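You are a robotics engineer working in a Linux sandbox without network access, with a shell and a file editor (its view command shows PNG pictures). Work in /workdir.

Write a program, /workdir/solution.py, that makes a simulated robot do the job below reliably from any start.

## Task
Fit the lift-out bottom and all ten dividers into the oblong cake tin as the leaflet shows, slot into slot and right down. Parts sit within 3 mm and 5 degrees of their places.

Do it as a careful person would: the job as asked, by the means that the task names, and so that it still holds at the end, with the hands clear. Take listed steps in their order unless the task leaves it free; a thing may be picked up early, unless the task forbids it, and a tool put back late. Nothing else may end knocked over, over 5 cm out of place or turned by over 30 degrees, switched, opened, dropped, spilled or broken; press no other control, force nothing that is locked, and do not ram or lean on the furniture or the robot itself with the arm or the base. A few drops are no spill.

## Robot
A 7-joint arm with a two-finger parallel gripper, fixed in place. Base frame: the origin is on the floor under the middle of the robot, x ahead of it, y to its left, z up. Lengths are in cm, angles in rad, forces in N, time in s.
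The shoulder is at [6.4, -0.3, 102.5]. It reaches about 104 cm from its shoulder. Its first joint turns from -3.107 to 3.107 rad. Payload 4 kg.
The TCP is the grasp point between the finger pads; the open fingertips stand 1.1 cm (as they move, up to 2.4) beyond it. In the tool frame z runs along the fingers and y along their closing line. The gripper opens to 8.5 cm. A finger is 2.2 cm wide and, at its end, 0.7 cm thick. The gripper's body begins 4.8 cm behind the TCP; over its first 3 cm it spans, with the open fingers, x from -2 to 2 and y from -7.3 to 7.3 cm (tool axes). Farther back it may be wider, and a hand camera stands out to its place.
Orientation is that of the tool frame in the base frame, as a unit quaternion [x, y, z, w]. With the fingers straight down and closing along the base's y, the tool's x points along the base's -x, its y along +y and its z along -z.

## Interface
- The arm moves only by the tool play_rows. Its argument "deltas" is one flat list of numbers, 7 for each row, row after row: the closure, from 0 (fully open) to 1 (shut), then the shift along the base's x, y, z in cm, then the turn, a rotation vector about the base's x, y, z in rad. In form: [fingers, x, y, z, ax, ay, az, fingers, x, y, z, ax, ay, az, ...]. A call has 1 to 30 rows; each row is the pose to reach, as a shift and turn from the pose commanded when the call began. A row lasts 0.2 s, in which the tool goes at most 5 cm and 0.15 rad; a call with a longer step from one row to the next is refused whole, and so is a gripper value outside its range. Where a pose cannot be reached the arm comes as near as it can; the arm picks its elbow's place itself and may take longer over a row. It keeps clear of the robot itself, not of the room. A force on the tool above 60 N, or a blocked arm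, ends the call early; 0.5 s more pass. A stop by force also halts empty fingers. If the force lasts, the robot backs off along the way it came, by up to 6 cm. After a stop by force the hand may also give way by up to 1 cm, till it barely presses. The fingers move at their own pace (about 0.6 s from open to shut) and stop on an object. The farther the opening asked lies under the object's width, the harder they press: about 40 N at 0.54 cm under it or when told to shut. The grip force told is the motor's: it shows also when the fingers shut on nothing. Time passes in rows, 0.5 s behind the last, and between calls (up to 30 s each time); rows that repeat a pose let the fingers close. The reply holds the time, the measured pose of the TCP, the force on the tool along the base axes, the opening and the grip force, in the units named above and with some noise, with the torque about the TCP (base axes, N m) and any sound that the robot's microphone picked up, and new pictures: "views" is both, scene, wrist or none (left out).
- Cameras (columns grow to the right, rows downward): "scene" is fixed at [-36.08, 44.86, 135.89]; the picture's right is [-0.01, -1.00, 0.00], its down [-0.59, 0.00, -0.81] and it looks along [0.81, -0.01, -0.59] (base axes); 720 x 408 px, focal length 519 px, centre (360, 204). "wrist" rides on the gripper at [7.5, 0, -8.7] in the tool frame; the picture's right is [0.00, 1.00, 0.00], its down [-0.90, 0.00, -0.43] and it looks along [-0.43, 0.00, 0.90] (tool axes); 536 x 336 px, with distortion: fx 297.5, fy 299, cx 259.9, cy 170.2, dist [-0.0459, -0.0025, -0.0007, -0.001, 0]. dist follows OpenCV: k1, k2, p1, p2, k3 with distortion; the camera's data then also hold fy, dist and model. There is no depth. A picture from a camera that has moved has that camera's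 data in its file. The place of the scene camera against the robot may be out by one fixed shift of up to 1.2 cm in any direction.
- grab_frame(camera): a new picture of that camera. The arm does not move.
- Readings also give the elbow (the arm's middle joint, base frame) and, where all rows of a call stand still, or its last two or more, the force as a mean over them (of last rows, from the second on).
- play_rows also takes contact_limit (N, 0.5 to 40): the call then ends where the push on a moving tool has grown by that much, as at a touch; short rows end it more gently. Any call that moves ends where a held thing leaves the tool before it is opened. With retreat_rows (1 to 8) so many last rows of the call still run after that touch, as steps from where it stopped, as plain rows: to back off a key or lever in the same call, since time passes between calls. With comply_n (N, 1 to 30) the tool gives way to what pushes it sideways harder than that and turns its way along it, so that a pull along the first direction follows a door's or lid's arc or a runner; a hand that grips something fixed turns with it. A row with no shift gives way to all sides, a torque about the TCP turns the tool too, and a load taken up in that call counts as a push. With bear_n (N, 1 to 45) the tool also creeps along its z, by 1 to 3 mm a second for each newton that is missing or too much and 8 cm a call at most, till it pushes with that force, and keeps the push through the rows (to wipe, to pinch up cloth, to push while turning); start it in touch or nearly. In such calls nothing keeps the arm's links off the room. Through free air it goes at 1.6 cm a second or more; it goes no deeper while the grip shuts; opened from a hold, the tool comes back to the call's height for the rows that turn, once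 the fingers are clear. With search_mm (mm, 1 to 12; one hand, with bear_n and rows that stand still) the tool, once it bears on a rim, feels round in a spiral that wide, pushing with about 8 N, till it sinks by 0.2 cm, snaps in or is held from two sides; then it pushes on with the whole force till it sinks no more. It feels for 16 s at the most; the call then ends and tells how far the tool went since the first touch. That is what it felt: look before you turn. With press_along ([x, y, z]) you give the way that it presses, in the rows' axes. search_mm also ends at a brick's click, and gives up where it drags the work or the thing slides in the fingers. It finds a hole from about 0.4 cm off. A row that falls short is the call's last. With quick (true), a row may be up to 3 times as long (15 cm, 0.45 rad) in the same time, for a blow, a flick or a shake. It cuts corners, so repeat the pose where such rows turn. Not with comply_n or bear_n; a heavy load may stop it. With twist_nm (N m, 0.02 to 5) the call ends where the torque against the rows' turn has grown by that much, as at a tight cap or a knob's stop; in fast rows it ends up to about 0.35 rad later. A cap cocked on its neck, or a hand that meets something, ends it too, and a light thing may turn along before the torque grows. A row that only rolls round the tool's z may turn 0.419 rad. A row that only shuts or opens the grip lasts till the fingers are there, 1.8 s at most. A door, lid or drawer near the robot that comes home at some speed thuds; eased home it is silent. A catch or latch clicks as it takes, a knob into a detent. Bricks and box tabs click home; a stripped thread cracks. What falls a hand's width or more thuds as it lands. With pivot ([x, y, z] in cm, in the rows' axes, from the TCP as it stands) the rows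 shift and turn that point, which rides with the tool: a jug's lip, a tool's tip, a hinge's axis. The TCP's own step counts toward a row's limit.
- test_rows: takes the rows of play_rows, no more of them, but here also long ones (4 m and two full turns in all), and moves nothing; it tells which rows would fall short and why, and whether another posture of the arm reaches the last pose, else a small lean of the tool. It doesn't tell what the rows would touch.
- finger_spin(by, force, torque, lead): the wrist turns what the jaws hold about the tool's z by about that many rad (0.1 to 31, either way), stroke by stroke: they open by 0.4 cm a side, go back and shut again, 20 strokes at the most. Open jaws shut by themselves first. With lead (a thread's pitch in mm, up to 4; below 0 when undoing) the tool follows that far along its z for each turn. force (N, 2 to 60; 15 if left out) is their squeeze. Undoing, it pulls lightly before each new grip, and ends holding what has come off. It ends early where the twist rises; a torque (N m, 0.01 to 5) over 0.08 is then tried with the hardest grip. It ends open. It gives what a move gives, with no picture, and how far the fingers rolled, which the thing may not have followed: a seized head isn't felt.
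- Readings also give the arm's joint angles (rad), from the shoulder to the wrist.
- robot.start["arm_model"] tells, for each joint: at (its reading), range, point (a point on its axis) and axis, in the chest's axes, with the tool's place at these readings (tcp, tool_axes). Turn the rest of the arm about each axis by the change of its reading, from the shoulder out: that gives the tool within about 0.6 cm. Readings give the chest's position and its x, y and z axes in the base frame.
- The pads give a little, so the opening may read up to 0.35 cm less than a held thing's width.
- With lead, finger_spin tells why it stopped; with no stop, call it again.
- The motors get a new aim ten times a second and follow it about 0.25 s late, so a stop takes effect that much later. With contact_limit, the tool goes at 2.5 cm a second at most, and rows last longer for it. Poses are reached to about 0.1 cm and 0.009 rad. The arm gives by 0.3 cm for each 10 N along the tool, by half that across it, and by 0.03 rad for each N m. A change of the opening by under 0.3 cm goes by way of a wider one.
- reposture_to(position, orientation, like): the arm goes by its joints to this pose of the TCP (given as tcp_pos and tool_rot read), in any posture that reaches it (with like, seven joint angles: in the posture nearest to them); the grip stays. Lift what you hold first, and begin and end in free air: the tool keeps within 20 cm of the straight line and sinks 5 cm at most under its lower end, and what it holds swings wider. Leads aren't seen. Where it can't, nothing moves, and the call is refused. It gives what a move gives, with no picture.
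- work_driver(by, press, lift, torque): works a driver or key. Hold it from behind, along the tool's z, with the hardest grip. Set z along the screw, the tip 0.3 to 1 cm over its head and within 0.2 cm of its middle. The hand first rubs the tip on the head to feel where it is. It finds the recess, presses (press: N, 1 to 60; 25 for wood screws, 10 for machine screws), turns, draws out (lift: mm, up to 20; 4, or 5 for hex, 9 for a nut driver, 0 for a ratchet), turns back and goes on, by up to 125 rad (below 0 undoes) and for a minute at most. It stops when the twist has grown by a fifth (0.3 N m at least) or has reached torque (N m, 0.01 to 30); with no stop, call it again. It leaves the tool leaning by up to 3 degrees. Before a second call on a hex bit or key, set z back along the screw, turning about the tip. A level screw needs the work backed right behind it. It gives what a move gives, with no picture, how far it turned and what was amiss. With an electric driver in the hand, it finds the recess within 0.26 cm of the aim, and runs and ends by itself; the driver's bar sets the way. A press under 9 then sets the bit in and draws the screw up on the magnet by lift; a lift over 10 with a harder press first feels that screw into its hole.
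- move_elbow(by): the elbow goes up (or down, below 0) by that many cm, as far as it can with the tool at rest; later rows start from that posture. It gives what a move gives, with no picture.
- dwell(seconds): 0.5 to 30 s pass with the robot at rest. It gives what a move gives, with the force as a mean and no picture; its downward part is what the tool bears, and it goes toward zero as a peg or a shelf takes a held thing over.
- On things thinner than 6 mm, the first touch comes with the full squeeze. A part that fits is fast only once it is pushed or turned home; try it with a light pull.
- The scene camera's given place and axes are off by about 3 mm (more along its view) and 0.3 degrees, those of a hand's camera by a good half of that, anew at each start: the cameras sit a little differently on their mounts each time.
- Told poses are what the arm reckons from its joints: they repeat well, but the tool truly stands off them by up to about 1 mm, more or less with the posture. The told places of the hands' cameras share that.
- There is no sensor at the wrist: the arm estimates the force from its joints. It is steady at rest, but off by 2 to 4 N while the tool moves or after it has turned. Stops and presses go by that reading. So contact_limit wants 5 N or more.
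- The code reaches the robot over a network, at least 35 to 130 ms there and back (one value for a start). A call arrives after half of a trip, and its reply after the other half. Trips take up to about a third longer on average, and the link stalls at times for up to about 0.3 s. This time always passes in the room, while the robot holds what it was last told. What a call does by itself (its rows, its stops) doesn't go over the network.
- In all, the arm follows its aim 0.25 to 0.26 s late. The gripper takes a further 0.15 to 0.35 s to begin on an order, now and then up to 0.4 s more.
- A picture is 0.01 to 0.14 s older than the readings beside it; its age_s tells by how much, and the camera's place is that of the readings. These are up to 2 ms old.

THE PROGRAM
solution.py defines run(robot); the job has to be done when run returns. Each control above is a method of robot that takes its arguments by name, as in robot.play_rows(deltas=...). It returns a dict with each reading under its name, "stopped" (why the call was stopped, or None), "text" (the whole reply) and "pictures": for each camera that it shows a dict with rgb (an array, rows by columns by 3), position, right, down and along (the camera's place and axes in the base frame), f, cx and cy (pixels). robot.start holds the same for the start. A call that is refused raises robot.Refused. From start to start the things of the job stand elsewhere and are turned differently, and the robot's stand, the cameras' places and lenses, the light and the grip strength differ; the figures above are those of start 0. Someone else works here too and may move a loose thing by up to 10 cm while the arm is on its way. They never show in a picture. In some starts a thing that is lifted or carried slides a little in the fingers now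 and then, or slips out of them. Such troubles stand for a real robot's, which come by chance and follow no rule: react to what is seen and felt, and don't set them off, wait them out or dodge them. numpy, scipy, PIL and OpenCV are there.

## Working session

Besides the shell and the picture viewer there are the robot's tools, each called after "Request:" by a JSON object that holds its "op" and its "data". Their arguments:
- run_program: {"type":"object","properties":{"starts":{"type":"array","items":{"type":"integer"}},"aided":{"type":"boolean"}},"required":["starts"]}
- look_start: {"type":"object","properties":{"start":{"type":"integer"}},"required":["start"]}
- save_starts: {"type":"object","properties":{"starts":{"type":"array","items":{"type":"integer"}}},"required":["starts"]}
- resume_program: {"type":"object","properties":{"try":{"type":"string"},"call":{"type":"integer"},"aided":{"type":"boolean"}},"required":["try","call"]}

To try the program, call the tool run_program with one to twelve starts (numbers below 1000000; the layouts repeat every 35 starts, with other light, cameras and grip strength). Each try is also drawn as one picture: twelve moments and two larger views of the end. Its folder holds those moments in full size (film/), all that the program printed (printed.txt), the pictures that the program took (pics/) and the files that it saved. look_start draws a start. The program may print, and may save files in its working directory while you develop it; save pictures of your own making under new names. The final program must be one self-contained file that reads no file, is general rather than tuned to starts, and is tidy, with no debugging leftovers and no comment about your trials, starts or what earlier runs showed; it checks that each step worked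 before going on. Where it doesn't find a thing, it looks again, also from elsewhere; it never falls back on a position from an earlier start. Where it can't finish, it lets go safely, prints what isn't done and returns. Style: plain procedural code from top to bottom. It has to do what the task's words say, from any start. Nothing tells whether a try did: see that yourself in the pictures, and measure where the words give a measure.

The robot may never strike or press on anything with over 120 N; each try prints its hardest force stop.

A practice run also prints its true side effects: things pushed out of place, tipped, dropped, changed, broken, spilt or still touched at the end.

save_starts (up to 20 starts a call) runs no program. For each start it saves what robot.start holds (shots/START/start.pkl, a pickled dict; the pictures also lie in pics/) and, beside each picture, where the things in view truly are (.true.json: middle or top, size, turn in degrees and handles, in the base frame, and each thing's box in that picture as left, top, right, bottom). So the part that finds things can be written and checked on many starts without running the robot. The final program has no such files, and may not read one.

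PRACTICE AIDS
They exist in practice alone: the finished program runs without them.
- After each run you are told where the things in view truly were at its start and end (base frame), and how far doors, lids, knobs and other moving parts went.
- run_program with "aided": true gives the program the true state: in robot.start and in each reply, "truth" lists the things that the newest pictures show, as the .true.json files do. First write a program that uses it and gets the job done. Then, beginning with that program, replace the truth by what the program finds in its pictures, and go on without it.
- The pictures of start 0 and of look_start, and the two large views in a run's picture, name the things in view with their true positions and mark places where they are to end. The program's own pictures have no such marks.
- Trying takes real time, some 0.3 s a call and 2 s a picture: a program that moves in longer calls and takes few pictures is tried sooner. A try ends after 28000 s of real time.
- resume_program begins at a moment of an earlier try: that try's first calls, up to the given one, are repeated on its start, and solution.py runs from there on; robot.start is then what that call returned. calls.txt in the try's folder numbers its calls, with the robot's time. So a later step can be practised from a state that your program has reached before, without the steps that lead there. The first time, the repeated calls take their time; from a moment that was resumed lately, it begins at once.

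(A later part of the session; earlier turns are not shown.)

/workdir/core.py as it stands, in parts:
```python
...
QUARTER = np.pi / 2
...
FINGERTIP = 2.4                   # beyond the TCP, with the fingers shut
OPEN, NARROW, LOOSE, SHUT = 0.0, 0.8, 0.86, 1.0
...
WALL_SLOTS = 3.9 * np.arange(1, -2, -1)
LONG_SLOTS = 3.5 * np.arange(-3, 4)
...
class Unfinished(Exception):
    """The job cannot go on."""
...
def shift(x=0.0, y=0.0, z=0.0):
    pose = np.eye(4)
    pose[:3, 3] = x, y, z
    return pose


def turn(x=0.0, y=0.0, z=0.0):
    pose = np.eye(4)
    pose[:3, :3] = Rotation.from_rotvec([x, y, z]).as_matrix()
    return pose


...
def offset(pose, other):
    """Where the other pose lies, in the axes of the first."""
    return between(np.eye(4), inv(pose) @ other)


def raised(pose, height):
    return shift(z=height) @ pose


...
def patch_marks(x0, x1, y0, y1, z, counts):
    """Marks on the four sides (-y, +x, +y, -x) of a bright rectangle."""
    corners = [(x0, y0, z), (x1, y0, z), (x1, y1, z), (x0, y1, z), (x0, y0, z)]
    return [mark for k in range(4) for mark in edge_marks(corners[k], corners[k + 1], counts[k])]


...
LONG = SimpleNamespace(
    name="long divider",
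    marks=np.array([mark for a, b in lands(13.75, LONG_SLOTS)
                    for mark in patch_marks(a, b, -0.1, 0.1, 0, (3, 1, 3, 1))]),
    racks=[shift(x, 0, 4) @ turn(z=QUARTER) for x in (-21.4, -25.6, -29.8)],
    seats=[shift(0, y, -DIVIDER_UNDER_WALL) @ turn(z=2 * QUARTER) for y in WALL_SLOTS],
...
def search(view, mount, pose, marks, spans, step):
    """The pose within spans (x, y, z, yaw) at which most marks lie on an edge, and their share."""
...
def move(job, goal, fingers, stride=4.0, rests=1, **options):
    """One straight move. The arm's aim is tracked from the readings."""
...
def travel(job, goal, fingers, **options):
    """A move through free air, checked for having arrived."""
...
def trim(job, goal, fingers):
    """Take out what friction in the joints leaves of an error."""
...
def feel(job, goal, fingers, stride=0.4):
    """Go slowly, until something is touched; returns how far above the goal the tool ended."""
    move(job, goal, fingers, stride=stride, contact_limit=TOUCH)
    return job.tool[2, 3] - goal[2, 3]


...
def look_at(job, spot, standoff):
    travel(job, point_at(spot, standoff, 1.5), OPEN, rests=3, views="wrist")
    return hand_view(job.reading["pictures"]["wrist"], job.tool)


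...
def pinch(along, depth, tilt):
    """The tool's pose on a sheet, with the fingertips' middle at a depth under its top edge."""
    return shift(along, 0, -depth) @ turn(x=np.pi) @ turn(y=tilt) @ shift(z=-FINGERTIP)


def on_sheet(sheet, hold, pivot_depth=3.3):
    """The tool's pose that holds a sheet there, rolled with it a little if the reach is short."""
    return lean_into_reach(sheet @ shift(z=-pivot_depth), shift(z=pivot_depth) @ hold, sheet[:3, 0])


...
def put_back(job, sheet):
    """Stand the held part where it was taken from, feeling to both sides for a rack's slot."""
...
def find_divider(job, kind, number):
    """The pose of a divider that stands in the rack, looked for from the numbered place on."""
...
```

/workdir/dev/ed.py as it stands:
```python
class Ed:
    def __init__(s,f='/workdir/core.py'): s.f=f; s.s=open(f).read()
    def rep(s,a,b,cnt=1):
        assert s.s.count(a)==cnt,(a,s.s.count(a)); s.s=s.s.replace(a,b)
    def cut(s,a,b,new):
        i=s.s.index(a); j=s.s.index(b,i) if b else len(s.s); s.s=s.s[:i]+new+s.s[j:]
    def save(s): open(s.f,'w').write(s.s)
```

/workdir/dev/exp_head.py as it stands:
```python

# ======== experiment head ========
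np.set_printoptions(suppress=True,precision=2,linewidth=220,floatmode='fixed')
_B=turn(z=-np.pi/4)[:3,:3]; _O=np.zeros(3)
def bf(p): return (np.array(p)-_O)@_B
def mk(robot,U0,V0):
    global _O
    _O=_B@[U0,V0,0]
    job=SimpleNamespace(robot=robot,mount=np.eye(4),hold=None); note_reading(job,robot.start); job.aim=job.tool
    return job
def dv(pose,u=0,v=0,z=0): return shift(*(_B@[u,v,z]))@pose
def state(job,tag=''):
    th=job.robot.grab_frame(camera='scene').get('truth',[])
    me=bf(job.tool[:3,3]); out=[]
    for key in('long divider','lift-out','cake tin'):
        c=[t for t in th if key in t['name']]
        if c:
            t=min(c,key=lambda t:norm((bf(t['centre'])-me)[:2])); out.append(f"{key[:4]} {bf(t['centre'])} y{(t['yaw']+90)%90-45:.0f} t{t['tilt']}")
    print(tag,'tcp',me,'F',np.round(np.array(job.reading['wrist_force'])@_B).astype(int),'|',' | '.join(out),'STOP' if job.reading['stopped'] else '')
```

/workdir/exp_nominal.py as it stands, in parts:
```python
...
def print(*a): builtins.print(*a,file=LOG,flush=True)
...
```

Request:
{"op": "run_program", "data": {"starts": [105,106,107,108,109,110,111,112,113,114,115,116]}}

```text
start 105: the program ran to its end; ended at 491 s after 220 calls; force stops 0; side effects: none; picture: runs/031_start105/film.png
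truly, at the start (base frame, cm): lift-out bottom middle [28.6, 44.2, 77.1], turned -45.0 degrees; long divider middle [16.8, 70.2, 76.2], turned 45.0 degrees; long divider middle [19.7, 67.2, 76.2], turned 45.0 degrees; long divider middle [22.7, 64.3, 76.2], turned 45.0 degrees; short divider middle [44.9, 23.0, 76.2], turned -45.0 degrees; short divider middle [48.1, 26.2, 76.2], turned -45.0 degrees; short divider middle [51.3, 29.3, 76.2], turned -45.0 degrees; short divider middle [54.4, 32.5, 76.2], turned -45.0 degrees; short divider middle [57.6, 35.7, 76.2], turned -45.0 degrees; short divider middle [60.8, 38.9, 76.2], turned -45.0 degrees; short divider middle [64.0, 42.1, 76.2], turned -45.0 degrees; green t-shirt middle [3.3, 79.6, 76.0], its own corners (two of the hem, then the upper outer ends) [[1.6, 84.3, 73.6], [2.8, 78.2, 76.1], [3.3, 92.2, 73.6], [-4.7, 75.9, 73.5]], the middle of its top edge [15.8, 80.8, 73.7], 20% lying open
truly, at the end (base frame, cm): lift-out bottom middle [41.7, 57.3, 77.4], turned -45.0 degrees; long divider middle [38.9, 54.6, 76.7], turned 135.0 degrees; long divider middle [41.6, 57.3, 76.7], turned 135.0 degrees; long divider middle [44.4, 60.1, 76.7], turned 135.0 degrees; short divider middle [34.2, 64.7, 76.7], turned 45.0 degrees; short divider middle [36.7, 62.3, 76.7], turned 46.0 degrees; short divider middle [39.2, 59.8, 76.7], turned 45.0 degrees; short divider middle [41.7, 57.4, 76.7], turned 45.0 degrees; short divider middle [44.2, 54.9, 76.7], turned 45.0 degrees; short divider middle [46.6, 52.4, 76.7], turned 46.0 degrees; short divider middle [49.1, 50.0, 76.7], turned 45.0 degrees; oblong cake tin middle [41.6, 57.2, 76.4], turned -45.0 degrees; divider board middle [37.8, 49.1, 74.3], turned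 -45.0 degrees; leaflet middle [54.5, 79.0, 86.3], turned -38.0 degrees
A short divider stopped 3.6 cm over its seat and is lifted out again.
A short divider stopped 3.6 cm over its seat and is lifted out again.
A short divider stopped 3.6 cm over its seat and is lifted out again.
The bottom and all ten dividers are in the tin.

start 106: the program ran to its end; ended at 457 s after 199 calls; force stops 0; side effects: none; picture: runs/031_start106/film.png
truly, at the start (base frame, cm): lift-out bottom middle [39.2, 33.6, 77.1], turned -45.0 degrees; long divider middle [27.4, 59.6, 76.2], turned 45.0 degrees; long divider middle [30.3, 56.6, 76.2], turned 45.0 degrees; long divider middle [33.3, 53.7, 76.2], turned 45.0 degrees; short divider middle [55.5, 12.4, 76.2], turned -45.0 degrees; short divider middle [58.7, 15.6, 76.2], turned -45.0 degrees; short divider middle [61.9, 18.7, 76.2], turned -45.0 degrees; short divider middle [65.1, 21.9, 76.2], turned -45.0 degrees; short divider middle [68.2, 25.1, 76.2], turned -45.0 degrees; short divider middle [71.4, 28.3, 76.2], turned -45.0 degrees; short divider middle [74.6, 31.5, 76.2], turned -45.0 degrees; folded maroon t-shirt middle [81.8, 7.9, 76.1], turned -44.0 degrees
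truly, at the end (base frame, cm): lift-out bottom middle [52.2, 46.6, 77.4], turned -45.0 degrees; long divider middle [49.5, 43.9, 76.7], turned 135.0 degrees; long divider middle [52.2, 46.6, 76.7], turned 135.0 degrees; long divider middle [54.9, 49.4, 76.7], turned 135.0 degrees; short divider middle [44.7, 54.0, 76.7], turned 46.0 degrees; short divider middle [47.2, 51.5, 76.7], turned 46.0 degrees; short divider middle [49.7, 49.1, 76.7], turned 45.0 degrees; short divider middle [52.2, 46.6, 76.7], turned 45.0 degrees; short divider middle [54.7, 44.2, 76.7], turned 45.0 degrees; short divider middle [57.2, 41.7, 76.7], turned 46.0 degrees; short divider middle [59.7, 39.3, 76.7], turned 45.0 degrees; oblong cake tin middle [52.2, 46.6, 76.4], turned -45.0 degrees; divider board middle [48.4, 38.5, 74.3], turned -45.0 degrees; leaflet middle [66.1, 69.0, 86.3], turned -38.0 degrees
The bottom and all ten dividers are in the tin.

start 107: the program ran to its end; ended at 486 s after 218 calls; force stops 0; side effects: none; picture: runs/031_start107/film.png
truly, at the start (base frame, cm): lift-out bottom middle [25.1, 40.7, 77.1], turned -45.0 degrees; long divider middle [13.2, 66.7, 76.2], turned 45.0 degrees; long divider middle [16.2, 63.7, 76.2], turned 45.0 degrees; long divider middle [19.2, 60.7, 76.2], turned 45.0 degrees; short divider middle [41.4, 19.4, 76.2], turned -45.0 degrees; short divider middle [44.5, 22.6, 76.2], turned -45.0 degrees; short divider middle [47.7, 25.8, 76.2], turned -45.0 degrees; short divider middle [50.9, 29.0, 76.2], turned -45.0 degrees; short divider middle [54.1, 32.2, 76.2], turned -45.0 degrees; short divider middle [57.3, 35.4, 76.2], turned -45.0 degrees; short divider middle [60.5, 38.5, 76.2],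 turned -45.0 degrees; folded maroon t-shirt middle [67.7, 15.0, 76.1], turned -44.0 degrees; folded grey t-shirt middle [68.0, 15.9, 74.0], turned -46.0 degrees
truly, at the end (base frame, cm): lift-out bottom middle [38.0, 53.6, 77.4], turned -45.0 degrees; long divider middle [35.2, 51.0, 76.7], turned 135.0 degrees; long divider middle [38.0, 53.7, 76.7], turned 135.0 degrees; long divider middle [40.7, 56.5, 76.7], turned 135.0 degrees; short divider middle [30.5, 61.1, 76.7], turned 45.0 degrees; short divider middle [33.0, 58.7, 76.7], turned 45.0 degrees; short divider middle [35.5, 56.2, 76.7], turned 45.0 degrees; short divider middle [38.0, 53.8, 76.7], turned 45.0 degrees; short divider middle [40.4, 51.3, 76.7], turned 45.0 degrees; short divider middle [42.9, 48.8, 76.7], turned 45.0 degrees; short divider middle [45.4, 46.3, 76.7], turned 45.0 degrees; oblong cake tin middle [37.9, 53.6, 76.4], turned -45.0 degrees; divider board middle [34.3, 45.6, 74.3], turned -45.0 degrees; leaflet middle [56.4, 70.3, 86.3], turned -41.0 degrees
A short divider stopped 3.4 cm over its seat and is lifted out again.
A short divider stopped 3.7 cm over its seat and is lifted out again.
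A part has slipped out of the fingers.
The bottom and all ten dividers are in the tin.

start 108: the program ran to its end; ended at 506 s after 225 calls; force stops 0; side effects: none; picture: runs/031_start108/film.png
truly, at the start (base frame, cm): lift-out bottom middle [35.7, 37.1, 77.1], turned -45.0 degrees; long divider middle [23.8, 63.1, 76.2], turned 45.0 degrees; long divider middle [26.8, 60.2, 76.2], turned 45.0 degrees; long divider middle [29.8, 57.2, 76.2], turned 45.0 degrees; short divider middle [52.0, 15.9, 76.2], turned -45.0 degrees; short divider middle [55.2, 19.1, 76.2], turned -45.0 degrees; short divider middle [58.3, 22.3, 76.2], turned -45.0 degrees; short divider middle [61.5, 25.5, 76.2], turned -45.0 degrees; short divider middle [64.7, 28.6, 76.2], turned -45.0 degrees; short divider middle [67.9, 31.8, 76.2], turned -45.0 degrees; short divider middle [71.1, 35.0, 76.2], turned -45.0 degrees; divider board middle [44.9, 42.1, 74.3], turned -45.0 degrees; oblong cake tin middle [48.6, 50.1, 76.4], turned -45.0 degrees; green t-shirt middle [10.3, 72.5, 76.0], its own corners (two of the hem, then the upper outer ends) [[8.6, 77.2, 73.6], [9.8, 71.1, 76.1], [10.4, 85.1, 73.6], [2.3, 68.8, 73.5]], the middle of its top edge [22.9, 73.8, 73.7], 20% lying open
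truly, at the end (base frame, cm): lift-out bottom middle [48.7, 50.0, 77.4], turned -45.0 degrees; long divider middle [45.9, 47.2, 76.7], turned 135.0 degrees; long divider middle [48.7, 49.9, 76.7], turned 135.0 degrees; long divider middle [51.4, 52.7, 76.7], turned 135.0 degrees; short divider middle [41.2, 57.4, 76.7], turned 45.0 degrees; short divider middle [43.7, 54.9, 76.7], turned 45.0 degrees; short divider middle [46.2, 52.4, 76.7], turned 45.0 degrees; short divider middle [48.7, 50.0, 76.7], turned 45.0 degrees; short divider middle [51.1, 47.4, 76.7], turned 45.0 degrees; short divider middle [53.6, 45.0, 76.7], turned 45.0 degrees; short divider middle [56.2, 42.5, 76.7], turned 45.0 degrees; oblong cake tin middle [48.7, 50.0, 76.4], turned -45.0 degrees; divider board middle [44.9, 42.1, 74.3], turned -45.0 degrees; leaflet middle [71.9, 64.3, 86.3], turned -45.0 degrees
A part has slipped out of the fingers.
The bottom and all ten dividers are in the tin.

start 109: the program ran to its end; ended at 438 s after 192 calls; force stops 0; side effects: none; picture: runs/031_start109/film.png
truly, at the start (base frame, cm): lift-out bottom middle [39.2, 33.6, 77.1], turned -45.0 degrees; long divider middle [27.4, 59.6, 76.2], turned 45.0 degrees; long divider middle [30.3, 56.6, 76.2], turned 45.0 degrees; long divider middle [33.3, 53.7, 76.2], turned 45.0 degrees; short divider middle [55.5, 12.4, 76.2], turned -45.0 degrees; short divider middle [58.7, 15.6, 76.2], turned -45.0 degrees; short divider middle [61.9, 18.7, 76.2], turned -45.0 degrees; short divider middle [65.1, 21.9, 76.2], turned -45.0 degrees; short divider middle [68.2, 25.1, 76.2], turned -45.0 degrees; short divider middle [71.4, 28.3, 76.2], turned -45.0 degrees; short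 divider middle [74.6, 31.5, 76.2], turned -45.0 degrees; divider board middle [48.4, 38.5, 74.3], turned -45.0 degrees; oblong cake tin middle [52.2, 46.5, 76.4], turned -45.0 degrees; green t-shirt middle [13.9, 69.0, 76.0], its own corners (two of the hem, then the upper outer ends) [[12.2, 73.7, 73.6], [13.4, 67.6, 76.1], [13.9, 81.6, 73.6], [5.9, 65.3, 73.5]], the middle of its top edge [26.4, 70.2, 73.7], 20% lying open; wash tray middle [22.8, 77.9, 75.5], turned -45.0 degrees
truly, at the end (base frame, cm): lift-out bottom middle [52.2, 46.4, 77.4], turned -45.0 degrees; long divider middle [49.4, 43.6, 76.7], turned 135.0 degrees; long divider middle [52.1, 46.3, 76.7], turned 135.0 degrees; long divider middle [54.9, 49.1, 76.7], turned 135.0 degrees; short divider middle [44.8, 53.7, 76.7], turned 45.0 degrees; short divider middle [47.2, 51.3, 76.7], turned 45.0 degrees; short divider middle [49.7, 48.8, 76.7], turned 45.0 degrees; short divider middle [52.2, 46.3, 76.7], turned 45.0 degrees; short divider middle [54.7, 43.9, 76.7], turned 45.0 degrees; short divider middle [57.2, 41.4, 76.7], turned 45.0 degrees; short divider middle [59.6, 39.0, 76.7], turned 45.0 degrees; oblong cake tin middle [52.1, 46.5, 76.4], turned -45.0 degrees; divider board middle [48.4, 38.5, 74.3], turned -45.0 degrees; leaflet middle [76.9, 57.9, 86.3], turned -39.0 degrees
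The bottom and all ten dividers are in the tin.

start 110: the program ran to its end; ended at 454 s after 193 calls; force stops 0; side effects: none; picture: runs/031_start110/film.png
truly, at the start (base frame, cm): lift-out bottom middle [39.2, 40.7, 77.1], turned -45.0 degrees; long divider middle [27.4, 66.7, 76.2], turned 45.0 degrees; long divider middle [30.3, 63.7, 76.2], turned 45.0 degrees; long divider middle [33.3, 60.7, 76.2], turned 45.0 degrees; short divider middle [55.5, 19.4, 76.2], turned -45.0 degrees; short divider middle [58.7, 22.6, 76.2], turned -45.0 degrees; short divider middle [61.9, 25.8, 76.2], turned -45.0 degrees; short divider middle [65.1, 29.0, 76.2], turned -45.0 degrees; short divider middle [68.2, 32.2, 76.2], turned -45.0 degrees; short divider middle [71.4, 35.4, 76.2], turned -45.0 degrees; short divider middle [74.6, 38.5, 76.2], turned -45.0 degrees; divider board middle [48.4, 45.6, 74.3], turned -45.0 degrees; oblong cake tin middle [52.2, 53.6, 76.4], turned -45.0 degrees
truly, at the end (base frame, cm): lift-out bottom middle [52.1, 53.4, 77.4], turned -45.0 degrees; long divider middle [49.4, 50.6, 76.7], turned 135.0 degrees; long divider middle [52.1, 53.4, 76.7], turned 135.0 degrees; long divider middle [54.9, 56.2, 76.7], turned 135.0 degrees; short divider middle [44.7, 60.7, 76.7], turned 45.0 degrees; short divider middle [47.2, 58.3, 76.7], turned 45.0 degrees; short divider middle [49.7, 55.9, 76.7], turned 46.0 degrees; short divider middle [52.1, 53.4, 76.7], turned 45.0 degrees; short divider middle [54.6, 51.0, 76.7], turned 45.0 degrees; short divider middle [57.1, 48.5, 76.7], turned 45.0 degrees; short divider middle [59.6, 46.0, 76.7], turned 45.0 degrees; oblong cake tin middle [52.2, 53.5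, 76.4], turned -45.0 degrees; divider board middle [48.4, 45.6, 74.3], turned -45.0 degrees; leaflet middle [72.1, 68.2, 86.3], turned -40.0 degrees
The bottom and all ten dividers are in the tin.

start 111: the program ran to its end; ended at 452 s after 194 calls; force stops 0; side effects: none; picture: runs/031_start111/film.png
truly, at the start (base frame, cm): lift-out bottom middle [39.2, 26.5, 77.1], turned -45.0 degrees; long divider middle [27.4, 52.5, 76.2], turned 45.0 degrees; long divider middle [30.3, 49.6, 76.2], turned 45.0 degrees; long divider middle [33.3, 46.6, 76.2], turned 45.0 degrees; short divider middle [55.5, 5.3, 76.2], turned -45.0 degrees; short divider middle [58.7, 8.5, 76.2], turned -45.0 degrees; short divider middle [61.9, 11.7, 76.2], turned -45.0 degrees; short divider middle [65.1, 14.8, 76.2], turned -45.0 degrees; short divider middle [68.2, 18.0, 76.2], turned -45.0 degrees; short divider middle [71.4, 21.2, 76.2], turned -45.0 degrees; short divider middle [74.6, 24.4, 76.2], turned -45.0 degrees; divider board middle [48.4, 31.5, 74.3], turned -45.0 degrees; oblong cake tin middle [52.2, 39.5, 76.4], turned -45.0 degrees
truly, at the end (base frame, cm): lift-out bottom middle [52.1, 39.4, 77.4], turned -45.0 degrees; long divider middle [49.4, 36.6, 76.7], turned 135.0 degrees; long divider middle [52.2, 39.4, 76.7], turned 135.0 degrees; long divider middle [55.0, 42.1, 76.7], turned 135.0 degrees; short divider middle [44.8, 46.8, 76.7], turned 45.0 degrees; short divider middle [47.2, 44.3, 76.7], turned 44.0 degrees; short divider middle [49.7, 41.8, 76.7], turned 44.0 degrees; short divider middle [52.2, 39.4, 76.7], turned 45.0 degrees; short divider middle [54.7, 36.9, 76.7], turned 45.0 degrees; short divider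 middle [57.2, 34.4, 76.7], turned 45.0 degrees; short divider middle [59.6, 31.9, 76.7], turned 45.0 degrees; oblong cake tin middle [52.1, 39.4, 76.4], turned -45.0 degrees; divider board middle [48.4, 31.5, 74.3], turned -45.0 degrees; leaflet middle [66.5, 56.4, 86.3], turned -47.0 degrees
The bottom and all ten dividers are in the tin.

start 112: the program ran to its end; ended at 476 s after 200 calls; force stops 0; side effects: none; picture: runs/031_start112/film.png
truly, at the start (base frame, cm): lift-out bottom middle [27.4, 27.6, 77.1], turned 136.0 degrees; long divider middle [16.8, 56.1, 76.2], turned 45.0 degrees; long divider middle [19.7, 53.1, 76.2], turned 45.0 degrees; long divider middle [22.7, 50.1, 76.2], turned 45.0 degrees; short divider middle [44.9, 8.8, 76.2], turned -45.0 degrees; short divider middle [48.1, 12.0, 76.2], turned -45.0 degrees; short divider middle [51.3, 15.2, 76.2], turned -45.0 degrees; short divider middle [54.4, 18.4, 76.2], turned -45.0 degrees; short divider middle [57.6, 21.6, 76.2], turned -45.0 degrees; short divider middle [60.8, 24.7, 76.2], turned -45.0 degrees; short divider middle [64.0, 27.9, 76.2], turned -45.0 degrees; divider board middle [37.8, 35.0, 74.3], turned -45.0 degrees; oblong cake tin middle [41.6, 43.0, 76.4], turned -45.0 degrees
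truly, at the end (base frame, cm): lift-out bottom middle [41.5, 43.0, 77.4], turned 135.0 degrees; long divider middle [38.7, 40.4, 76.7], turned 135.0 degrees; long divider middle [41.5, 43.1, 76.7], turned 135.0 degrees; long divider middle [44.3, 45.8, 76.7], turned 135.0 degrees; short divider middle [34.1, 50.6, 76.7], turned 44.0 degrees; short divider middle [36.6, 48.1, 76.7], turned 44.0 degrees; short divider middle [39.0, 45.6, 76.7], turned 44.0 degrees; short divider middle [41.5, 43.1, 76.7], turned 45.0 degrees; short divider middle [44.0, 40.7, 76.7], turned 45.0 degrees; short divider middle [46.4, 38.1, 76.7], turned 45.0 degrees; short divider middle [48.8, 35.7, 76.7], turned 44.0 degrees; oblong cake tin middle [41.5, 43.0, 76.4], turned -45.0 degrees; divider board middle [37.8, 35.0, 74.3], turned -45.0 degrees; leaflet middle [62.2, 57.6, 86.3], turned -40.0 degrees
A part has slipped out of the fingers.
The bottom and all ten dividers are in the tin.

start 113: the program ran to its end; ended at 198 s after 88 calls; force stops 0; side effects: none; picture: runs/031_start113/film.png
truly, at the start (base frame, cm): lift-out bottom middle [39.2, 33.6, 77.1], turned -45.0 degrees; long divider middle [27.4, 59.6, 76.2], turned 45.0 degrees; long divider middle [30.3, 56.6, 76.2], turned 45.0 degrees; long divider middle [33.3, 53.7, 76.2], turned 45.0 degrees; short divider middle [55.5, 12.4, 76.2], turned -45.0 degrees; short divider middle [58.7, 15.6, 76.2], turned -45.0 degrees; short divider middle [61.9, 18.7, 76.2], turned -45.0 degrees; short divider middle [65.1, 21.9, 76.2], turned -45.0 degrees; short divider middle [68.2, 25.1, 76.2], turned -45.0 degrees; short divider middle [71.4, 28.3, 76.2], turned -45.0 degrees; short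 divider middle [74.6, 31.5, 76.2], turned -45.0 degrees; divider board middle [48.4, 38.5, 74.3], turned -45.0 degrees; oblong cake tin middle [52.2, 46.5, 76.4], turned -45.0 degrees
truly, at the end (base frame, cm): lift-out bottom middle [52.2, 46.6, 77.4], turned -45.0 degrees; long divider middle [52.3, 46.6, 76.7], turned 135.0 degrees; long divider middle [31.7, 55.3, 75.7], turned 45.0 degrees; long divider middle [54.9, 49.4, 76.7], turned 135.0 degrees; short divider middle [55.5, 12.4, 76.2], turned -45.0 degrees; short divider middle [58.7, 15.6, 76.2], turned -45.0 degrees; short divider middle [61.9, 18.7, 76.2], turned -45.0 degrees; short divider middle [65.1, 21.9, 76.2], turned -45.0 degrees; short divider middle [68.2, 25.1, 76.2], turned -45.0 degrees; short divider middle [71.4, 28.3, 76.2], turned -45.0 degrees; short divider middle [74.6, 31.5, 76.2], turned -45.0 degrees; green t-shirt middle [13.9, 69.0, 76.0], its own corners (two of the hem, then the upper outer ends) [[12.2, 73.7, 73.6], [13.4, 67.6, 76.1], [13.9, 81.6, 73.6], [5.9, 65.3, 73.5]], the middle of its top edge [26.4, 70.2, 73.7], 20% lying open; oblong cake tin middle [52.1, 46.5, 76.4], turned -45.0 degrees; wash tray middle [22.8, 77.9, 75.5], turned -45.0 degrees; divider board middle [48.4, 38.5, 74.3], turned -45.0 degrees; orange t-shirt middle [31.7, 86.8, 76.0], its own corners (two of the hem, then the upper outer ends) [[33.4, 82.2, 73.6], [32.2, 88.3, 76.1], [31.6, 74.2, 73.6], [39.7, 90.6, 73.5]], the middle of its top edge [19.1, 85.6, 73.7], 20% lying open
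A part has slipped out of the fingers.
A part has slipped out of the fingers.
Not finished: no long divider was found in the rack. Still to be fitted: 1 x long divider, 7 x short divider.

start 114: the program ran to its end; ended at 460 s after 197 calls; force stops 0; side effects: none; picture: runs/031_start114/film.png
truly, at the start (base frame, cm): lift-out bottom middle [32.2, 40.7, 77.1], turned -45.0 degrees; long divider middle [20.3, 66.7, 76.2], turned 45.0 degrees; long divider middle [23.3, 63.7, 76.2], turned 45.0 degrees; long divider middle [26.2, 60.7, 76.2], turned 45.0 degrees; short divider middle [48.4, 19.4, 76.2], turned -45.0 degrees; short divider middle [51.6, 22.6, 76.2], turned -45.0 degrees; short divider middle [54.8, 25.8, 76.2], turned -45.0 degrees; short divider middle [58.0, 29.0, 76.2], turned -45.0 degrees; short divider middle [61.2, 32.2, 76.2], turned -45.0 degrees; short divider middle [64.3, 35.4, 76.2], turned -45.0 degrees; short divider middle [67.5, 38.5, 76.2], turned -45.0 degrees; divider board middle [41.4, 45.6, 74.3], turned -45.0 degrees; oblong cake tin middle [45.1, 53.6, 76.4], turned -45.0 degrees
truly, at the end (base frame, cm): lift-out bottom middle [45.1, 53.6, 77.4], turned -45.0 degrees; long divider middle [42.3, 50.9, 76.7], turned 135.0 degrees; long divider middle [45.1, 53.6, 76.7], turned 135.0 degrees; long divider middle [47.8, 56.4, 76.7], turned 135.0 degrees; short divider middle [37.7, 61.1, 76.7], turned 45.0 degrees; short divider middle [40.2, 58.6, 76.7], turned 45.0 degrees; short divider middle [42.6, 56.1, 76.7], turned 45.0 degrees; short divider middle [45.1, 53.6, 76.7], turned 45.0 degrees; short divider middle [47.6, 51.2, 76.7], turned 45.0 degrees; short divider middle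 [50.0, 48.7, 76.7], turned 45.0 degrees; short divider middle [52.6, 46.2, 76.7], turned 45.0 degrees; oblong cake tin middle [45.0, 53.6, 76.4], turned -45.0 degrees; divider board middle [41.4, 45.6, 74.3], turned -45.0 degrees; leaflet middle [68.1, 70.0, 86.3], turned -48.0 degrees
The bottom and all ten dividers are in the tin.

start 115: the program ran to its end; ended at 466 s after 203 calls; force stops 0; side effects: none; picture: runs/031_start115/film.png
truly, at the start (base frame, cm): lift-out bottom middle [32.2, 33.6, 77.1], turned -45.0 degrees; long divider middle [20.3, 59.6, 76.2], turned 45.0 degrees; long divider middle [23.3, 56.6, 76.2], turned 45.0 degrees; long divider middle [26.2, 53.7, 76.2], turned 45.0 degrees; short divider middle [48.4, 12.4, 76.2], turned -45.0 degrees; short divider middle [51.6, 15.6, 76.2], turned -45.0 degrees; short divider middle [54.8, 18.7, 76.2], turned -45.0 degrees; short divider middle [58.0, 21.9, 76.2], turned -45.0 degrees; short divider middle [61.2, 25.1, 76.2], turned -45.0 degrees; short divider middle [64.3, 28.3, 76.2], turned -45.0 degrees; short divider middle [67.5, 31.5, 76.2], turned -45.0 degrees; folded maroon t-shirt middle [74.8, 7.9, 76.1], turned -44.0 degrees; folded grey t-shirt middle [75.1, 8.8, 74.0], turned -46.0 degrees
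truly, at the end (base frame, cm): lift-out bottom middle [45.1, 46.3, 77.4], turned -45.0 degrees; long divider middle [42.4, 43.5, 76.7], turned 135.0 degrees; long divider middle [45.1, 46.3, 76.7], turned 135.0 degrees; long divider middle [47.9, 49.0, 76.7], turned 135.0 degrees; short divider middle [37.7, 53.7, 76.7], turned 45.0 degrees; short divider middle [40.2, 51.2, 76.7], turned 45.0 degrees; short divider middle [42.7, 48.7, 76.7], turned 45.0 degrees; short divider middle [45.2, 46.2, 76.7], turned 45.0 degrees; short divider middle [47.7, 43.7, 76.7], turned 45.0 degrees; short divider middle [50.1, 41.3, 76.7], turned 45.0 degrees; short divider middle [52.6, 38.9, 76.7], turned 45.0 degrees; oblong cake tin middle [45.1, 46.4, 76.4], turned -45.0 degrees; divider board middle [41.4, 38.5, 74.3], turned -45.0 degrees; leaflet middle [61.0, 66.4, 86.3], turned -53.0 degrees
A short divider stopped 2.0 cm over its seat and is lifted out again.
The bottom and all ten dividers are in the tin.

start 116: the program ran to its end; ended at 442 s after 199 calls; force stops 0; side effects: none; picture: runs/031_start116/film.png
truly, at the start (base frame, cm): lift-out bottom middle [25.1, 40.7, 77.1], turned -45.0 degrees; long divider middle [13.2, 66.7, 76.2], turned 45.0 degrees; long divider middle [16.2, 63.7, 76.2], turned 45.0 degrees; long divider middle [19.2, 60.7, 76.2], turned 45.0 degrees; short divider middle [41.4, 19.4, 76.2], turned -45.0 degrees; short divider middle [44.5, 22.6, 76.2], turned -45.0 degrees; short divider middle [47.7, 25.8, 76.2], turned -45.0 degrees; short divider middle [50.9, 29.0, 76.2], turned -45.0 degrees; short divider middle [54.1, 32.2, 76.2], turned -45.0 degrees; short divider middle [57.3, 35.4,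 76.2], turned -45.0 degrees; short divider middle [60.5, 38.5, 76.2], turned -45.0 degrees; divider board middle [34.3, 45.6, 74.3], turned -45.0 degrees; oblong cake tin middle [38.0, 53.6, 76.4], turned -45.0 degrees
truly, at the end (base frame, cm): lift-out bottom middle [38.0, 53.5, 77.4], turned -45.0 degrees; long divider middle [35.2, 50.8, 76.7], turned 135.0 degrees; long divider middle [37.9, 53.6, 76.7], turned 135.0 degrees; long divider middle [40.6, 56.4, 76.7], turned 135.0 degrees; short divider middle [30.4, 61.0, 76.7], turned 45.0 degrees; short divider middle [32.9, 58.4, 76.7], turned 46.0 degrees; short divider middle [35.4, 56.0, 76.7], turned 46.0 degrees; short divider middle [37.9, 53.5, 76.7], turned 46.0 degrees; short divider middle [40.3, 51.1, 76.7], turned 46.0 degrees; short divider middle [42.9, 48.7, 76.7], turned 45.0 degrees; short divider middle [45.4, 46.2, 76.7], turned 46.0 degrees; oblong cake tin middle [37.9, 53.6, 76.4], turned -45.0 degrees; divider board middle [34.3, 45.6, 74.3], turned -45.0 degrees; leaflet middle [56.4, 67.0, 86.3], turned -48.0 degrees
The bottom and all ten dividers are in the tin.
```

View /workdir/runs/031_start113/film.png

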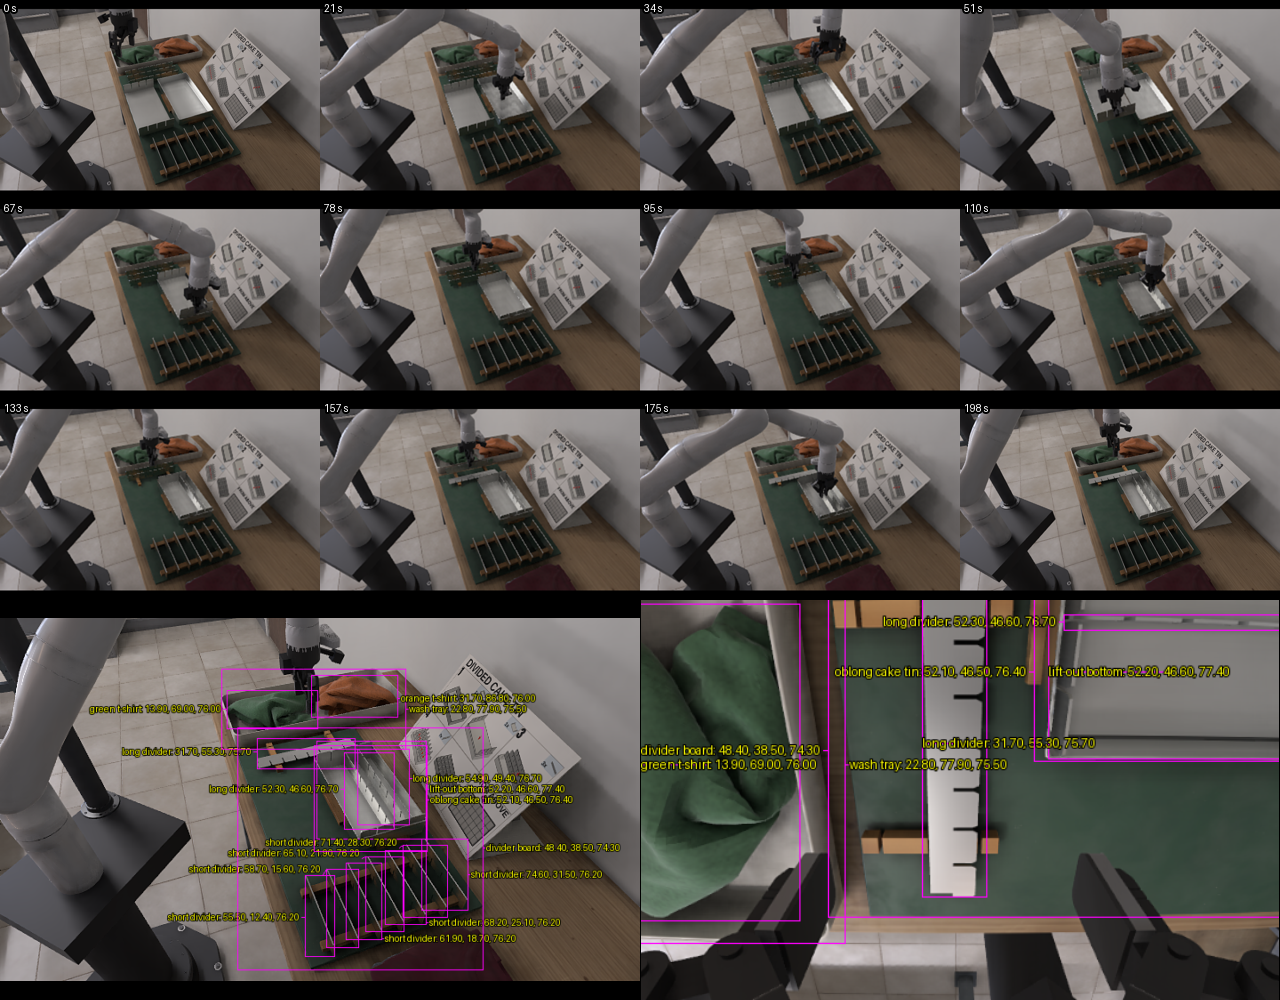

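```bash
cd /workdir; cp core.py dev/core_v5.py; sed -n 28,88p runs/031_start113/calls.txt | tr '\n' ';'; ls runs/031_start113/pics | tr '\n' ' '
```

```text
28 72.1 s play_rows;29 74.1 s play_rows;30 76.6 s play_rows;31 78.3 s play_rows;32 81.5 s play_rows;33 83.7 s play_rows;34 84.9 s play_rows;35 86.4 s play_rows;36 88.2 s play_rows;37 90.0 s play_rows;38 93.2 s play_rows;39 95.4 s play_rows;40 96.8 s play_rows;41 99.4 s play_rows;42 103.7 s play_rows;43 105.2 s play_rows;44 107.8 s play_rows;45 110.4 s play_rows;46 111.6 s play_rows;47 112.8 s play_rows;48 114.6 s play_rows;49 116.8 s play_rows;50 118.2 s play_rows;51 121.8 s play_rows;52 125.7 s play_rows;53 127.3 s play_rows;54 128.9 s play_rows;55 131.5 s play_rows;56 133.3 s play_rows;57 136.7 s play_rows;58 139.1 s play_rows;59 140.3 s play_rows;60 142.3 s play_rows;61 143.8 s play_rows;62 145.2 s play_rows;63 146.9 s play_rows;64 148.7 s play_rows;65 150.4 s play_rows;66 153.8 s play_rows;67 156.1 s play_rows;68 157.2 s play_rows;69 158.9 s play_rows;70 162.5 s play_rows;71 163.9 s play_rows;72 166.5 s play_rows;73 169.1 s play_rows;74 170.3 s play_rows;75 171.6 s play_rows;76 173.4 s play_rows;77 175.4 s play_rows;78 176.8 s play_rows;79 180.4 s play_rows;80 184.2 s play_rows;81 185.8 s play_rows;82 187.4 s play_rows;83 190.2 s play_rows;84 191.8 s play_rows;85 193.5 s play_rows;86 195.1 s play_rows;87 196.9 s play_rows;88 198.4 s play_rows;000_scene.json 000_scene.png 000_wrist.json 000_wrist.png 003_wrist.json 003_wrist.png 004_wrist.json 004_wrist.png 010_wrist.json 010_wrist.png 012_wrist.json 012_wrist.png 013_wrist.json 013_wrist.png 015_wrist.json 015_wrist.png 016_wrist.json 016_wrist.png 022_wrist.json 022_wrist.png 041_wrist.json 041_wrist.png 042_wrist.json 042_wrist.png 050_wrist.json 050_wrist.png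 058_wrist.json 058_wrist.png 074_wrist.json 074_wrist.png 075_wrist.json 075_wrist.png 084_wrist.json 084_wrist.png 085_wrist.json 085_wrist.png 086_wrist.json 086_wrist.png 094_wrist.json 094_wrist.png 109_wrist.json 109_wrist.png 110_wrist.json 110_wrist.png 111_wrist.json 111_wrist.png 112_wrist.json 112_wrist.png 113_wrist.json 113_wrist.png 114_wrist.json 114_wrist.png 116_wrist.json 116_wrist.png 
```

```bash
cd /workdir
cat > dev/edit9.py <<'EOF'
import sys; sys.path.insert(0,'/workdir/dev')
from ed import Ed
e=Ed()
e.rep('''with x towards the hand camera. A hold is the tool's pose in a sheet's axes.
''','''with x towards the hand camera; a divider that lies flat has it at its middle,
with y towards its foot. A hold is the tool's pose in a part's axes.
''')
e.rep('''OPEN, NARROW, LOOSE, SHUT = 0.0, 0.8, 0.86, 1.0
''','''OPEN, SHUT = 0.0, 1.0
''')
e.rep('''# The kit.
''','''# The kit.
THICKNESS = 0.2
DIVIDER_HEIGHT = 4.0
''')
e.rep('''RIM_MARKS = np.array(patch_marks(-14.5''','''def flat_marks(half_length, slots, slot_span, count):
    """Marks on a divider that lies flat: its outline, and its outline with its dark slots."""
    outline = patch_marks(-half_length, half_length, -2, 2, 0, (8, 2, 8, 2))
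    cuts = [mark for x in slots
            for mark in patch_marks(x + 0.15, x - 0.15, *slot_span, 0, (0, count, 0, count))]
    return np.array(outline), np.array(outline + cuts)


RIM_MARKS = np.array(patch_marks(-14.5''')
e.rep('''# Racks are poses on the board, seats poses on the bottom. A divider is lowered
# through stages of (height over its seat, shift away from its low end, pitch).
''','''# Racks are poses on the board, seats poses on the bottom. A divider is lowered
# through stages of (height over its seat, shift away from its low end, pitch).
# The bed is where a fallen one is laid on the rack's bars to be scooped up.
''')
e.rep('''    racks=[shift(x, 0, 4) @ turn(z=QUARTER) for x in (-21.4, -25.6, -29.8)],
''','''    flat_marks=flat_marks(13.9, LONG_SLOTS, (-1.6, -0.1), 2),
    racks=[shift(x, 0, 4) @ turn(z=QUARTER) for x in (-21.4, -25.6, -29.8)],
    bed=shift(-27.2, -3, 1.6) @ turn(z=QUARTER),
''')
e.rep('''    racks=[shift(23.5, y, 4) for y in 4.5 * np.arange(-3, 4)],
''','''    flat_marks=flat_marks(7.8, WALL_SLOTS, (0.1, 1.6), 4),
    racks=[shift(23.5, y, 4) for y in 4.5 * np.arange(-3, 4)],
    bed=shift(23.5, -2.6, 1.6),
''')
e.rep('''def note_reading(job, reading):''','''def spread(opening):
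    """The closure that opens the fingers so wide."""
    return 1 - opening / 8.5


def note_reading(job, reading):''')
e.cut('def take(job, sheet, hold):','def put_back(','''def take(job, sheet, hold, width=THICKNESS):
    """Grip a sheet from above and note the hold as it came out; False if nothing was caught."""
    goal = on_sheet(sheet, hold)
    above = on_sheet(raised(sheet, 6), hold)
    ajar = spread(width + 1.5)
    travel(job, above, ajar)
    if feel(job, goal, ajar, stride=0.5) < 0.3:
        trim(job, goal, ajar)
        error = offset(goal, job.tool)
        if grip(job, goal, width):
            job.hold = hold @ shift(error[0], 0, error[2]) @ turn(y=error[4])
            return True
        move(job, goal, ajar, rests=4)
    travel(job, above, ajar, stride=1.0)
    return False


def let_go(job):
    """Loosen the fingers and draw them up off the sheet."""
    depth = FINGERTIP - job.hold[2, 3]
    loose = spread(job.reading["opening"] + 1.0)
    move(job, job.aim, loose, rests=4)
    job.hold = None
    travel(job, raised(job.aim, depth + 1.5), loose, stride=1.5)


''')
e.rep('''def take(job, sheet, hold, width''','''def grip(job, goal, width):
    """Shut the fingers; True if they stop on something about so wide."""
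    move(job, goal, SHUT, rests=5)
    return 0.4 * width < job.reading["opening"] < width + 0.2


def take(job, sheet, hold, width''')
e.rep("travel(job, raised(job.aim, 5), LOOSE)","travel(job, raised(job.aim, 5), spread(1.2))")
e.rep("move(job, raised(job.aim, 3), LOOSE)","move(job, raised(job.aim, 3), spread(1.2))")
e.rep('''# ---------------------------------------------------------------- the dividers
''','''# ---------------------------------------------------------------- a fallen divider

def find_fallen(job, kind):
    """The pose of a divider that lies flat on or beside its rack."""
    outline, marks = kind.flat_marks
    for rack in kind.racks[::2]:
        guess = job.board @ rack @ shift(z=-3.1)
        view = look_at(job, guess @ shift(5), 22)
        rough, score = search(view, job.mount, guess, outline, (5, 7, 0.8, 0.5), 0.4)
        if score < 0.4:
            continue
        view = look_at(job, rough @ shift(5), 18)
        fits = [search(view, job.mount, rough @ turn(z=yaw), marks, (1, 0.6, 0.8, 0.05), 0.12)
                for yaw in (0, np.pi)]
        flat, score = max(fits, key=lambda fit: fit[1])
        if score > 0.55:
            return flat
    raise Unfinished(f"no {kind.name} was found in or near its rack")


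def lay_on_bed(job, flat, bed):
    """Take a flat divider by its edges, clear of the tin, and lay it on the bed; True if done."""
    yaw = (offset(bed, flat)[5] + QUARTER) % (2 * np.pi) - QUARTER
    hold = pinch(-2.7 * np.sign(np.cos(yaw)), 0.9, 0)
    halfway = on_sheet(raised(flat, 9) @ turn(z=-yaw / 2), hold)
    travel(job, halfway, OPEN)
    taken = take(job, flat, hold, DIVIDER_HEIGHT)
    travel(job, raised(job.aim, 5), SHUT, stride=1.0)
    travel(job, halfway, SHUT, stride=1.5)
    if taken:
        put_back(job, bed)
    return taken


def scoop(job, bed):
    """Slip a finger under the top edge of the divider on the bed, raise it and pinch it."""
    def tool(ahead, height):
        return bed @ shift(0, ahead, height) @ turn(x=0.6) @ pinch(0, 0, 0)

    ajar = spread(3.4)
    travel(job, tool(-1.2, 6), ajar)
    if all(feel(job, tool(*stage), ajar, stride=0.3) < 0.4
           for stage in ((-1.2, 0), (0.2, 0), (0.7, 2.1))):
        if grip(job, tool(0.7, 2.1), THICKNESS):
            job.hold = pinch(0, 1.1, 0)
    travel(job, raised(job.aim, 6), SHUT if job.hold is not None else ajar, stride=1.0)
    return job.hold is not None


def stand_up(job, kind):
    """Stand a divider that has fallen flat in its rack again."""
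    flat = find_fallen(job, kind)
    print(f"A {kind.name} lies flat and is stood up again.")
    bed = job.board @ kind.bed
    with contextlib.suppress(Slipped):
        if lay_on_bed(job, flat, bed) and scoop(job, bed):
            put_back(job, job.board @ kind.racks[1])


# ---------------------------------------------------------------- the dividers
''')
e.rep('''    """The pose of a divider that stands in the rack, looked for from the numbered place on."""''',
'''    """The pose of a divider standing in the rack, sought from the numbered place on, or None."""''')
e.rep('''    raise Unfinished(f"no {kind.name} was found in the rack")
''','''    return None
''')
e.rep('''            sheet = home = find_divider(job, kind, number)
''','''            sheet = home = find_divider(job, kind, number)
        if sheet is None:
            stand_up(job, kind)
            continue
''')
e.save()
EOF
python3 dev/edit9.py && grep -n 'NARROW\|LOOSE' core.py; awk 'length>100{print FILENAME": "FNR": "length}' core.py
cat > dev/e5.py <<'EOF'

def run(robot):
    job=mk(robot,7,61.5)
    job.board=shift(*_O)@shift(z=74.2)@turn(z=-np.pi/4)
    g=globals(); _mv=g['move']; _se=g['search']
    def mv(job,goal,f,**k):
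        _mv(job,goal,f,**k)
        th=[t for t in robot.grab_frame(camera='scene').get('truth',[]) if 'long divider' in t['name'] and bf(t['centre'])[0]<-15]
        print('tcp',bf(job.tool[:3,3]),'F',np.round(np.array(job.reading['wrist_force'])@_B).astype(int),'op',job.reading['opening'],'j7 %.2f'%job.reading['joint angles'][6] if 'joint angles' in job.reading else '',[(bf(t['centre']),t['yaw'],t['tilt']) for t in th],(job.reading['stopped'] or '')[:40])
    def se(*a):
        r=_se(*a); print('search',bf(r[0][:3,3]),'%.1f'%np.degrees(offset(job.board,r[0])[5]),'%.2f'%r[1]); return r
    g['move']=mv; g['search']=se
    stand_up(job,LONG)
    print(find_divider(job,LONG,1) is not None)
EOF
cat core.py dev/exp_head.py dev/e5.py > solution.py; python3 -m py_compile solution.py
```

```text
(no output)
```

Request:
{"op": "resume_program", "data": {"try": "031_start113", "call": 88, "aided": true}}

```text
start 113: the program ran to its end; ended at 253 s after 50 calls; force stops 0; side effects: none; picture: runs/032_start113/film.png
truly, at the start (base frame, cm): lift-out bottom middle [39.2, 33.6, 77.1], turned -45.0 degrees; long divider middle [27.4, 59.6, 76.2], turned 45.0 degrees; long divider middle [30.3, 56.6, 76.2], turned 45.0 degrees; long divider middle [33.3, 53.7, 76.2], turned 45.0 degrees; short divider middle [55.5, 12.4, 76.2], turned -45.0 degrees; short divider middle [58.7, 15.6, 76.2], turned -45.0 degrees; short divider middle [61.9, 18.7, 76.2], turned -45.0 degrees; short divider middle [65.1, 21.9, 76.2], turned -45.0 degrees; short divider middle [68.2, 25.1, 76.2], turned -45.0 degrees; short divider middle [71.4, 28.3, 76.2], turned -45.0 degrees; short divider middle [74.6, 31.5, 76.2], turned -45.0 degrees; divider board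 middle [48.4, 38.5, 74.3], turned -45.0 degrees; oblong cake tin middle [52.2, 46.5, 76.4], turned -45.0 degrees
truly, at the end (base frame, cm): lift-out bottom middle [52.2, 46.6, 77.4], turned -45.0 degrees; long divider middle [52.3, 46.6, 76.7], turned 135.0 degrees; long divider middle [30.4, 56.7, 76.2], turned 45.0 degrees; long divider middle [54.9, 49.4, 76.7], turned 135.0 degrees; short divider middle [55.5, 12.4, 76.2], turned -45.0 degrees; short divider middle [58.7, 15.6, 76.2], turned -45.0 degrees; short divider middle [61.9, 18.7, 76.2], turned -45.0 degrees; short divider middle [65.1, 21.9, 76.2], turned -45.0 degrees; short divider middle [68.2, 25.1, 76.2], turned -45.0 degrees; short divider middle [71.4, 28.3, 76.2], turned -45.0 degrees; short divider middle [74.6, 31.5, 76.2], turned -45.0 degrees; green t-shirt middle [13.9, 69.0, 76.0], its own corners (two of the hem, then the upper outer ends) [[12.2, 73.7, 73.6], [13.4, 67.6, 76.1], [13.9, 81.6, 73.6], [5.9, 65.3, 73.5]], the middle of its top edge [26.4, 70.2, 73.7], 20% lying open; wash tray middle [22.8, 77.9, 75.5], turned -45.0 degrees; oblong cake tin middle [52.1, 46.5, 76.4], turned -45.0 degrees; orange t-shirt middle [31.7, 86.8, 76.0], its own corners (two of the hem, then the upper outer ends) [[33.4, 82.2, 73.6], [32.2, 88.3, 76.1], [31.6, 74.2, 73.6], [39.7, 90.6, 73.5]], the middle of its top edge [19.1, 85.6, 73.7], 20% lying open; divider board middle [48.4, 38.5, 74.3], turned -45.0 degrees
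 -90.5 0.38
A long divider lies flat and is stood up again.
tcp [-23.56  -2.88  86.08] F [ 0  0 -2] op 8.48 j7 -0.32 [(array([-23.69,   0.02,  75.70]), 45.0, 90)] 
tcp [-23.49  -2.82  83.09] F [ 0  0 -1] op 5.49 j7 -0.32 [(array([-23.69,   0.02,  75.70]), 45.0, 90)] 
tcp [-23.54  -2.83  77.02] F [-1 -1 -1] op 5.49 j7 -0.31 [(array([-23.69,   0.02,  75.70]), 45.0, 90)] 
tcp [-23.52  -2.82  77.07] F [-1  0  0] op 4.0 j7 -0.31 [(array([-23.55,   0.02,  75.70]), 45.0, 90)] 
tcp [-23.48  -2.80  82.04] F [-2 -1 -1] op 4.0 j7 -0.30 [(array([-23.55,   0.02,  80.70]), 45.0, 90)] 
tcp [-23.53  -2.89  86.05] F [ 0 -1 -1] op 4.0 j7 -0.31 [(array([-23.55,  -0.12,  84.70]), 45.0, 90)] 
tcp [-27.22  -5.70  86.26] F [-1  0 -1] op 4.0 j7 -0.39 [(array([-27.29,  -2.88,  84.90]), 45.0, 90)] 
tcp [-27.17  -5.70  81.26] F [ 0 -1 -1] op 4.0 j7 -0.39 [(array([-27.15,  -2.88,  79.90]), 45.0, 90)] 
tcp [-27.21  -5.67  77.16] F [-1  1  0] op 4.0 j7 -0.38 [(array([-27.22,  -2.81,  75.80]), 45.0, 90)] 
tcp [-27.21  -5.67  77.24] F [-1  0  0] op 5.01 j7 -0.38 [(array([-27.22,  -2.81,  75.70]), 45.0, 90)] 
tcp [-27.26  -5.66  79.72] F [0 1 1] op 5.01 j7 -0.39 [(array([-27.22,  -2.81,  75.70]), 45.0, 90)] 
tcp [-24.54  -3.03  83.78] F [0 0 0] op 3.41 j7 0.20 [(array([-27.22,  -2.81,  75.70]), 45.0, 90)] 
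tcp [-24.67  -2.96  77.79] F [-2 -2  0] op 3.41 j7 0.27 [(array([-27.22,  -2.81,  75.70]), 45.0, 90)] 
tcp [-26.11  -2.97  77.81] F [2 0 0] op 3.41 j7 0.26 [(array([-27.58,  -2.88,  75.70]), 45.0, 90)] 
tcp [-26.54  -2.99  79.85] F [-1  0  0] op 3.41 j7 0.22 [(array([-28.14,  -2.88,  76.40]), 45.0, 64)] 
tcp [-26.62  -3.02  79.93] F [-3  1  1] op 0.2 j7 0.23 [(array([-28.71,  -2.88,  77.00]), 45.0, 37)] 
tcp [-26.52  -2.95  85.87] F [ 0  1 -1] op 0.2 j7 0.15 [(array([-28.57,  -2.88,  83.00]), 45.0, 35)] 
tcp [-25.63  -0.00  88.46] F [-1  1  0] op 0.2 j7 -0.36 [(array([-25.67,   0.02,  84.90]), 45.0, 1)] 
tcp [-25.59   0.03  83.49] F [-1  2  1] op 0.2 j7 -0.36 [(array([-25.60,   0.09,  79.90]), 45.0, 0)] 
tcp [-25.63   0.01  79.74] F [ 1 -2  4] op 0.2 j7 -0.36 [(array([-25.60,   0.09,  76.20]), 45.0, 0)] 
tcp [-25.60  -0.05  79.54] F [-1  0  0] op 1.2 j7 -0.36 [(array([-25.60,   0.09,  76.20]), 45.0, 0)] 
tcp [-25.67   0.01  82.11] F [0 0 1] op 1.2 j7 -0.37 [(array([-25.60,   0.09,  76.20]), 45.0, 0)] 
tcp [-27.58  -0.05  92.17] F [ 0 -2  0] op 8.48 j7 -0.39 [(array([-25.60,   0.09,  76.20]), 45.0, 0)] 
search [-25.60   0.00  78.20] 90.0 0.74
search [-25.50   0.10  78.20] 89.6 0.75
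True
```

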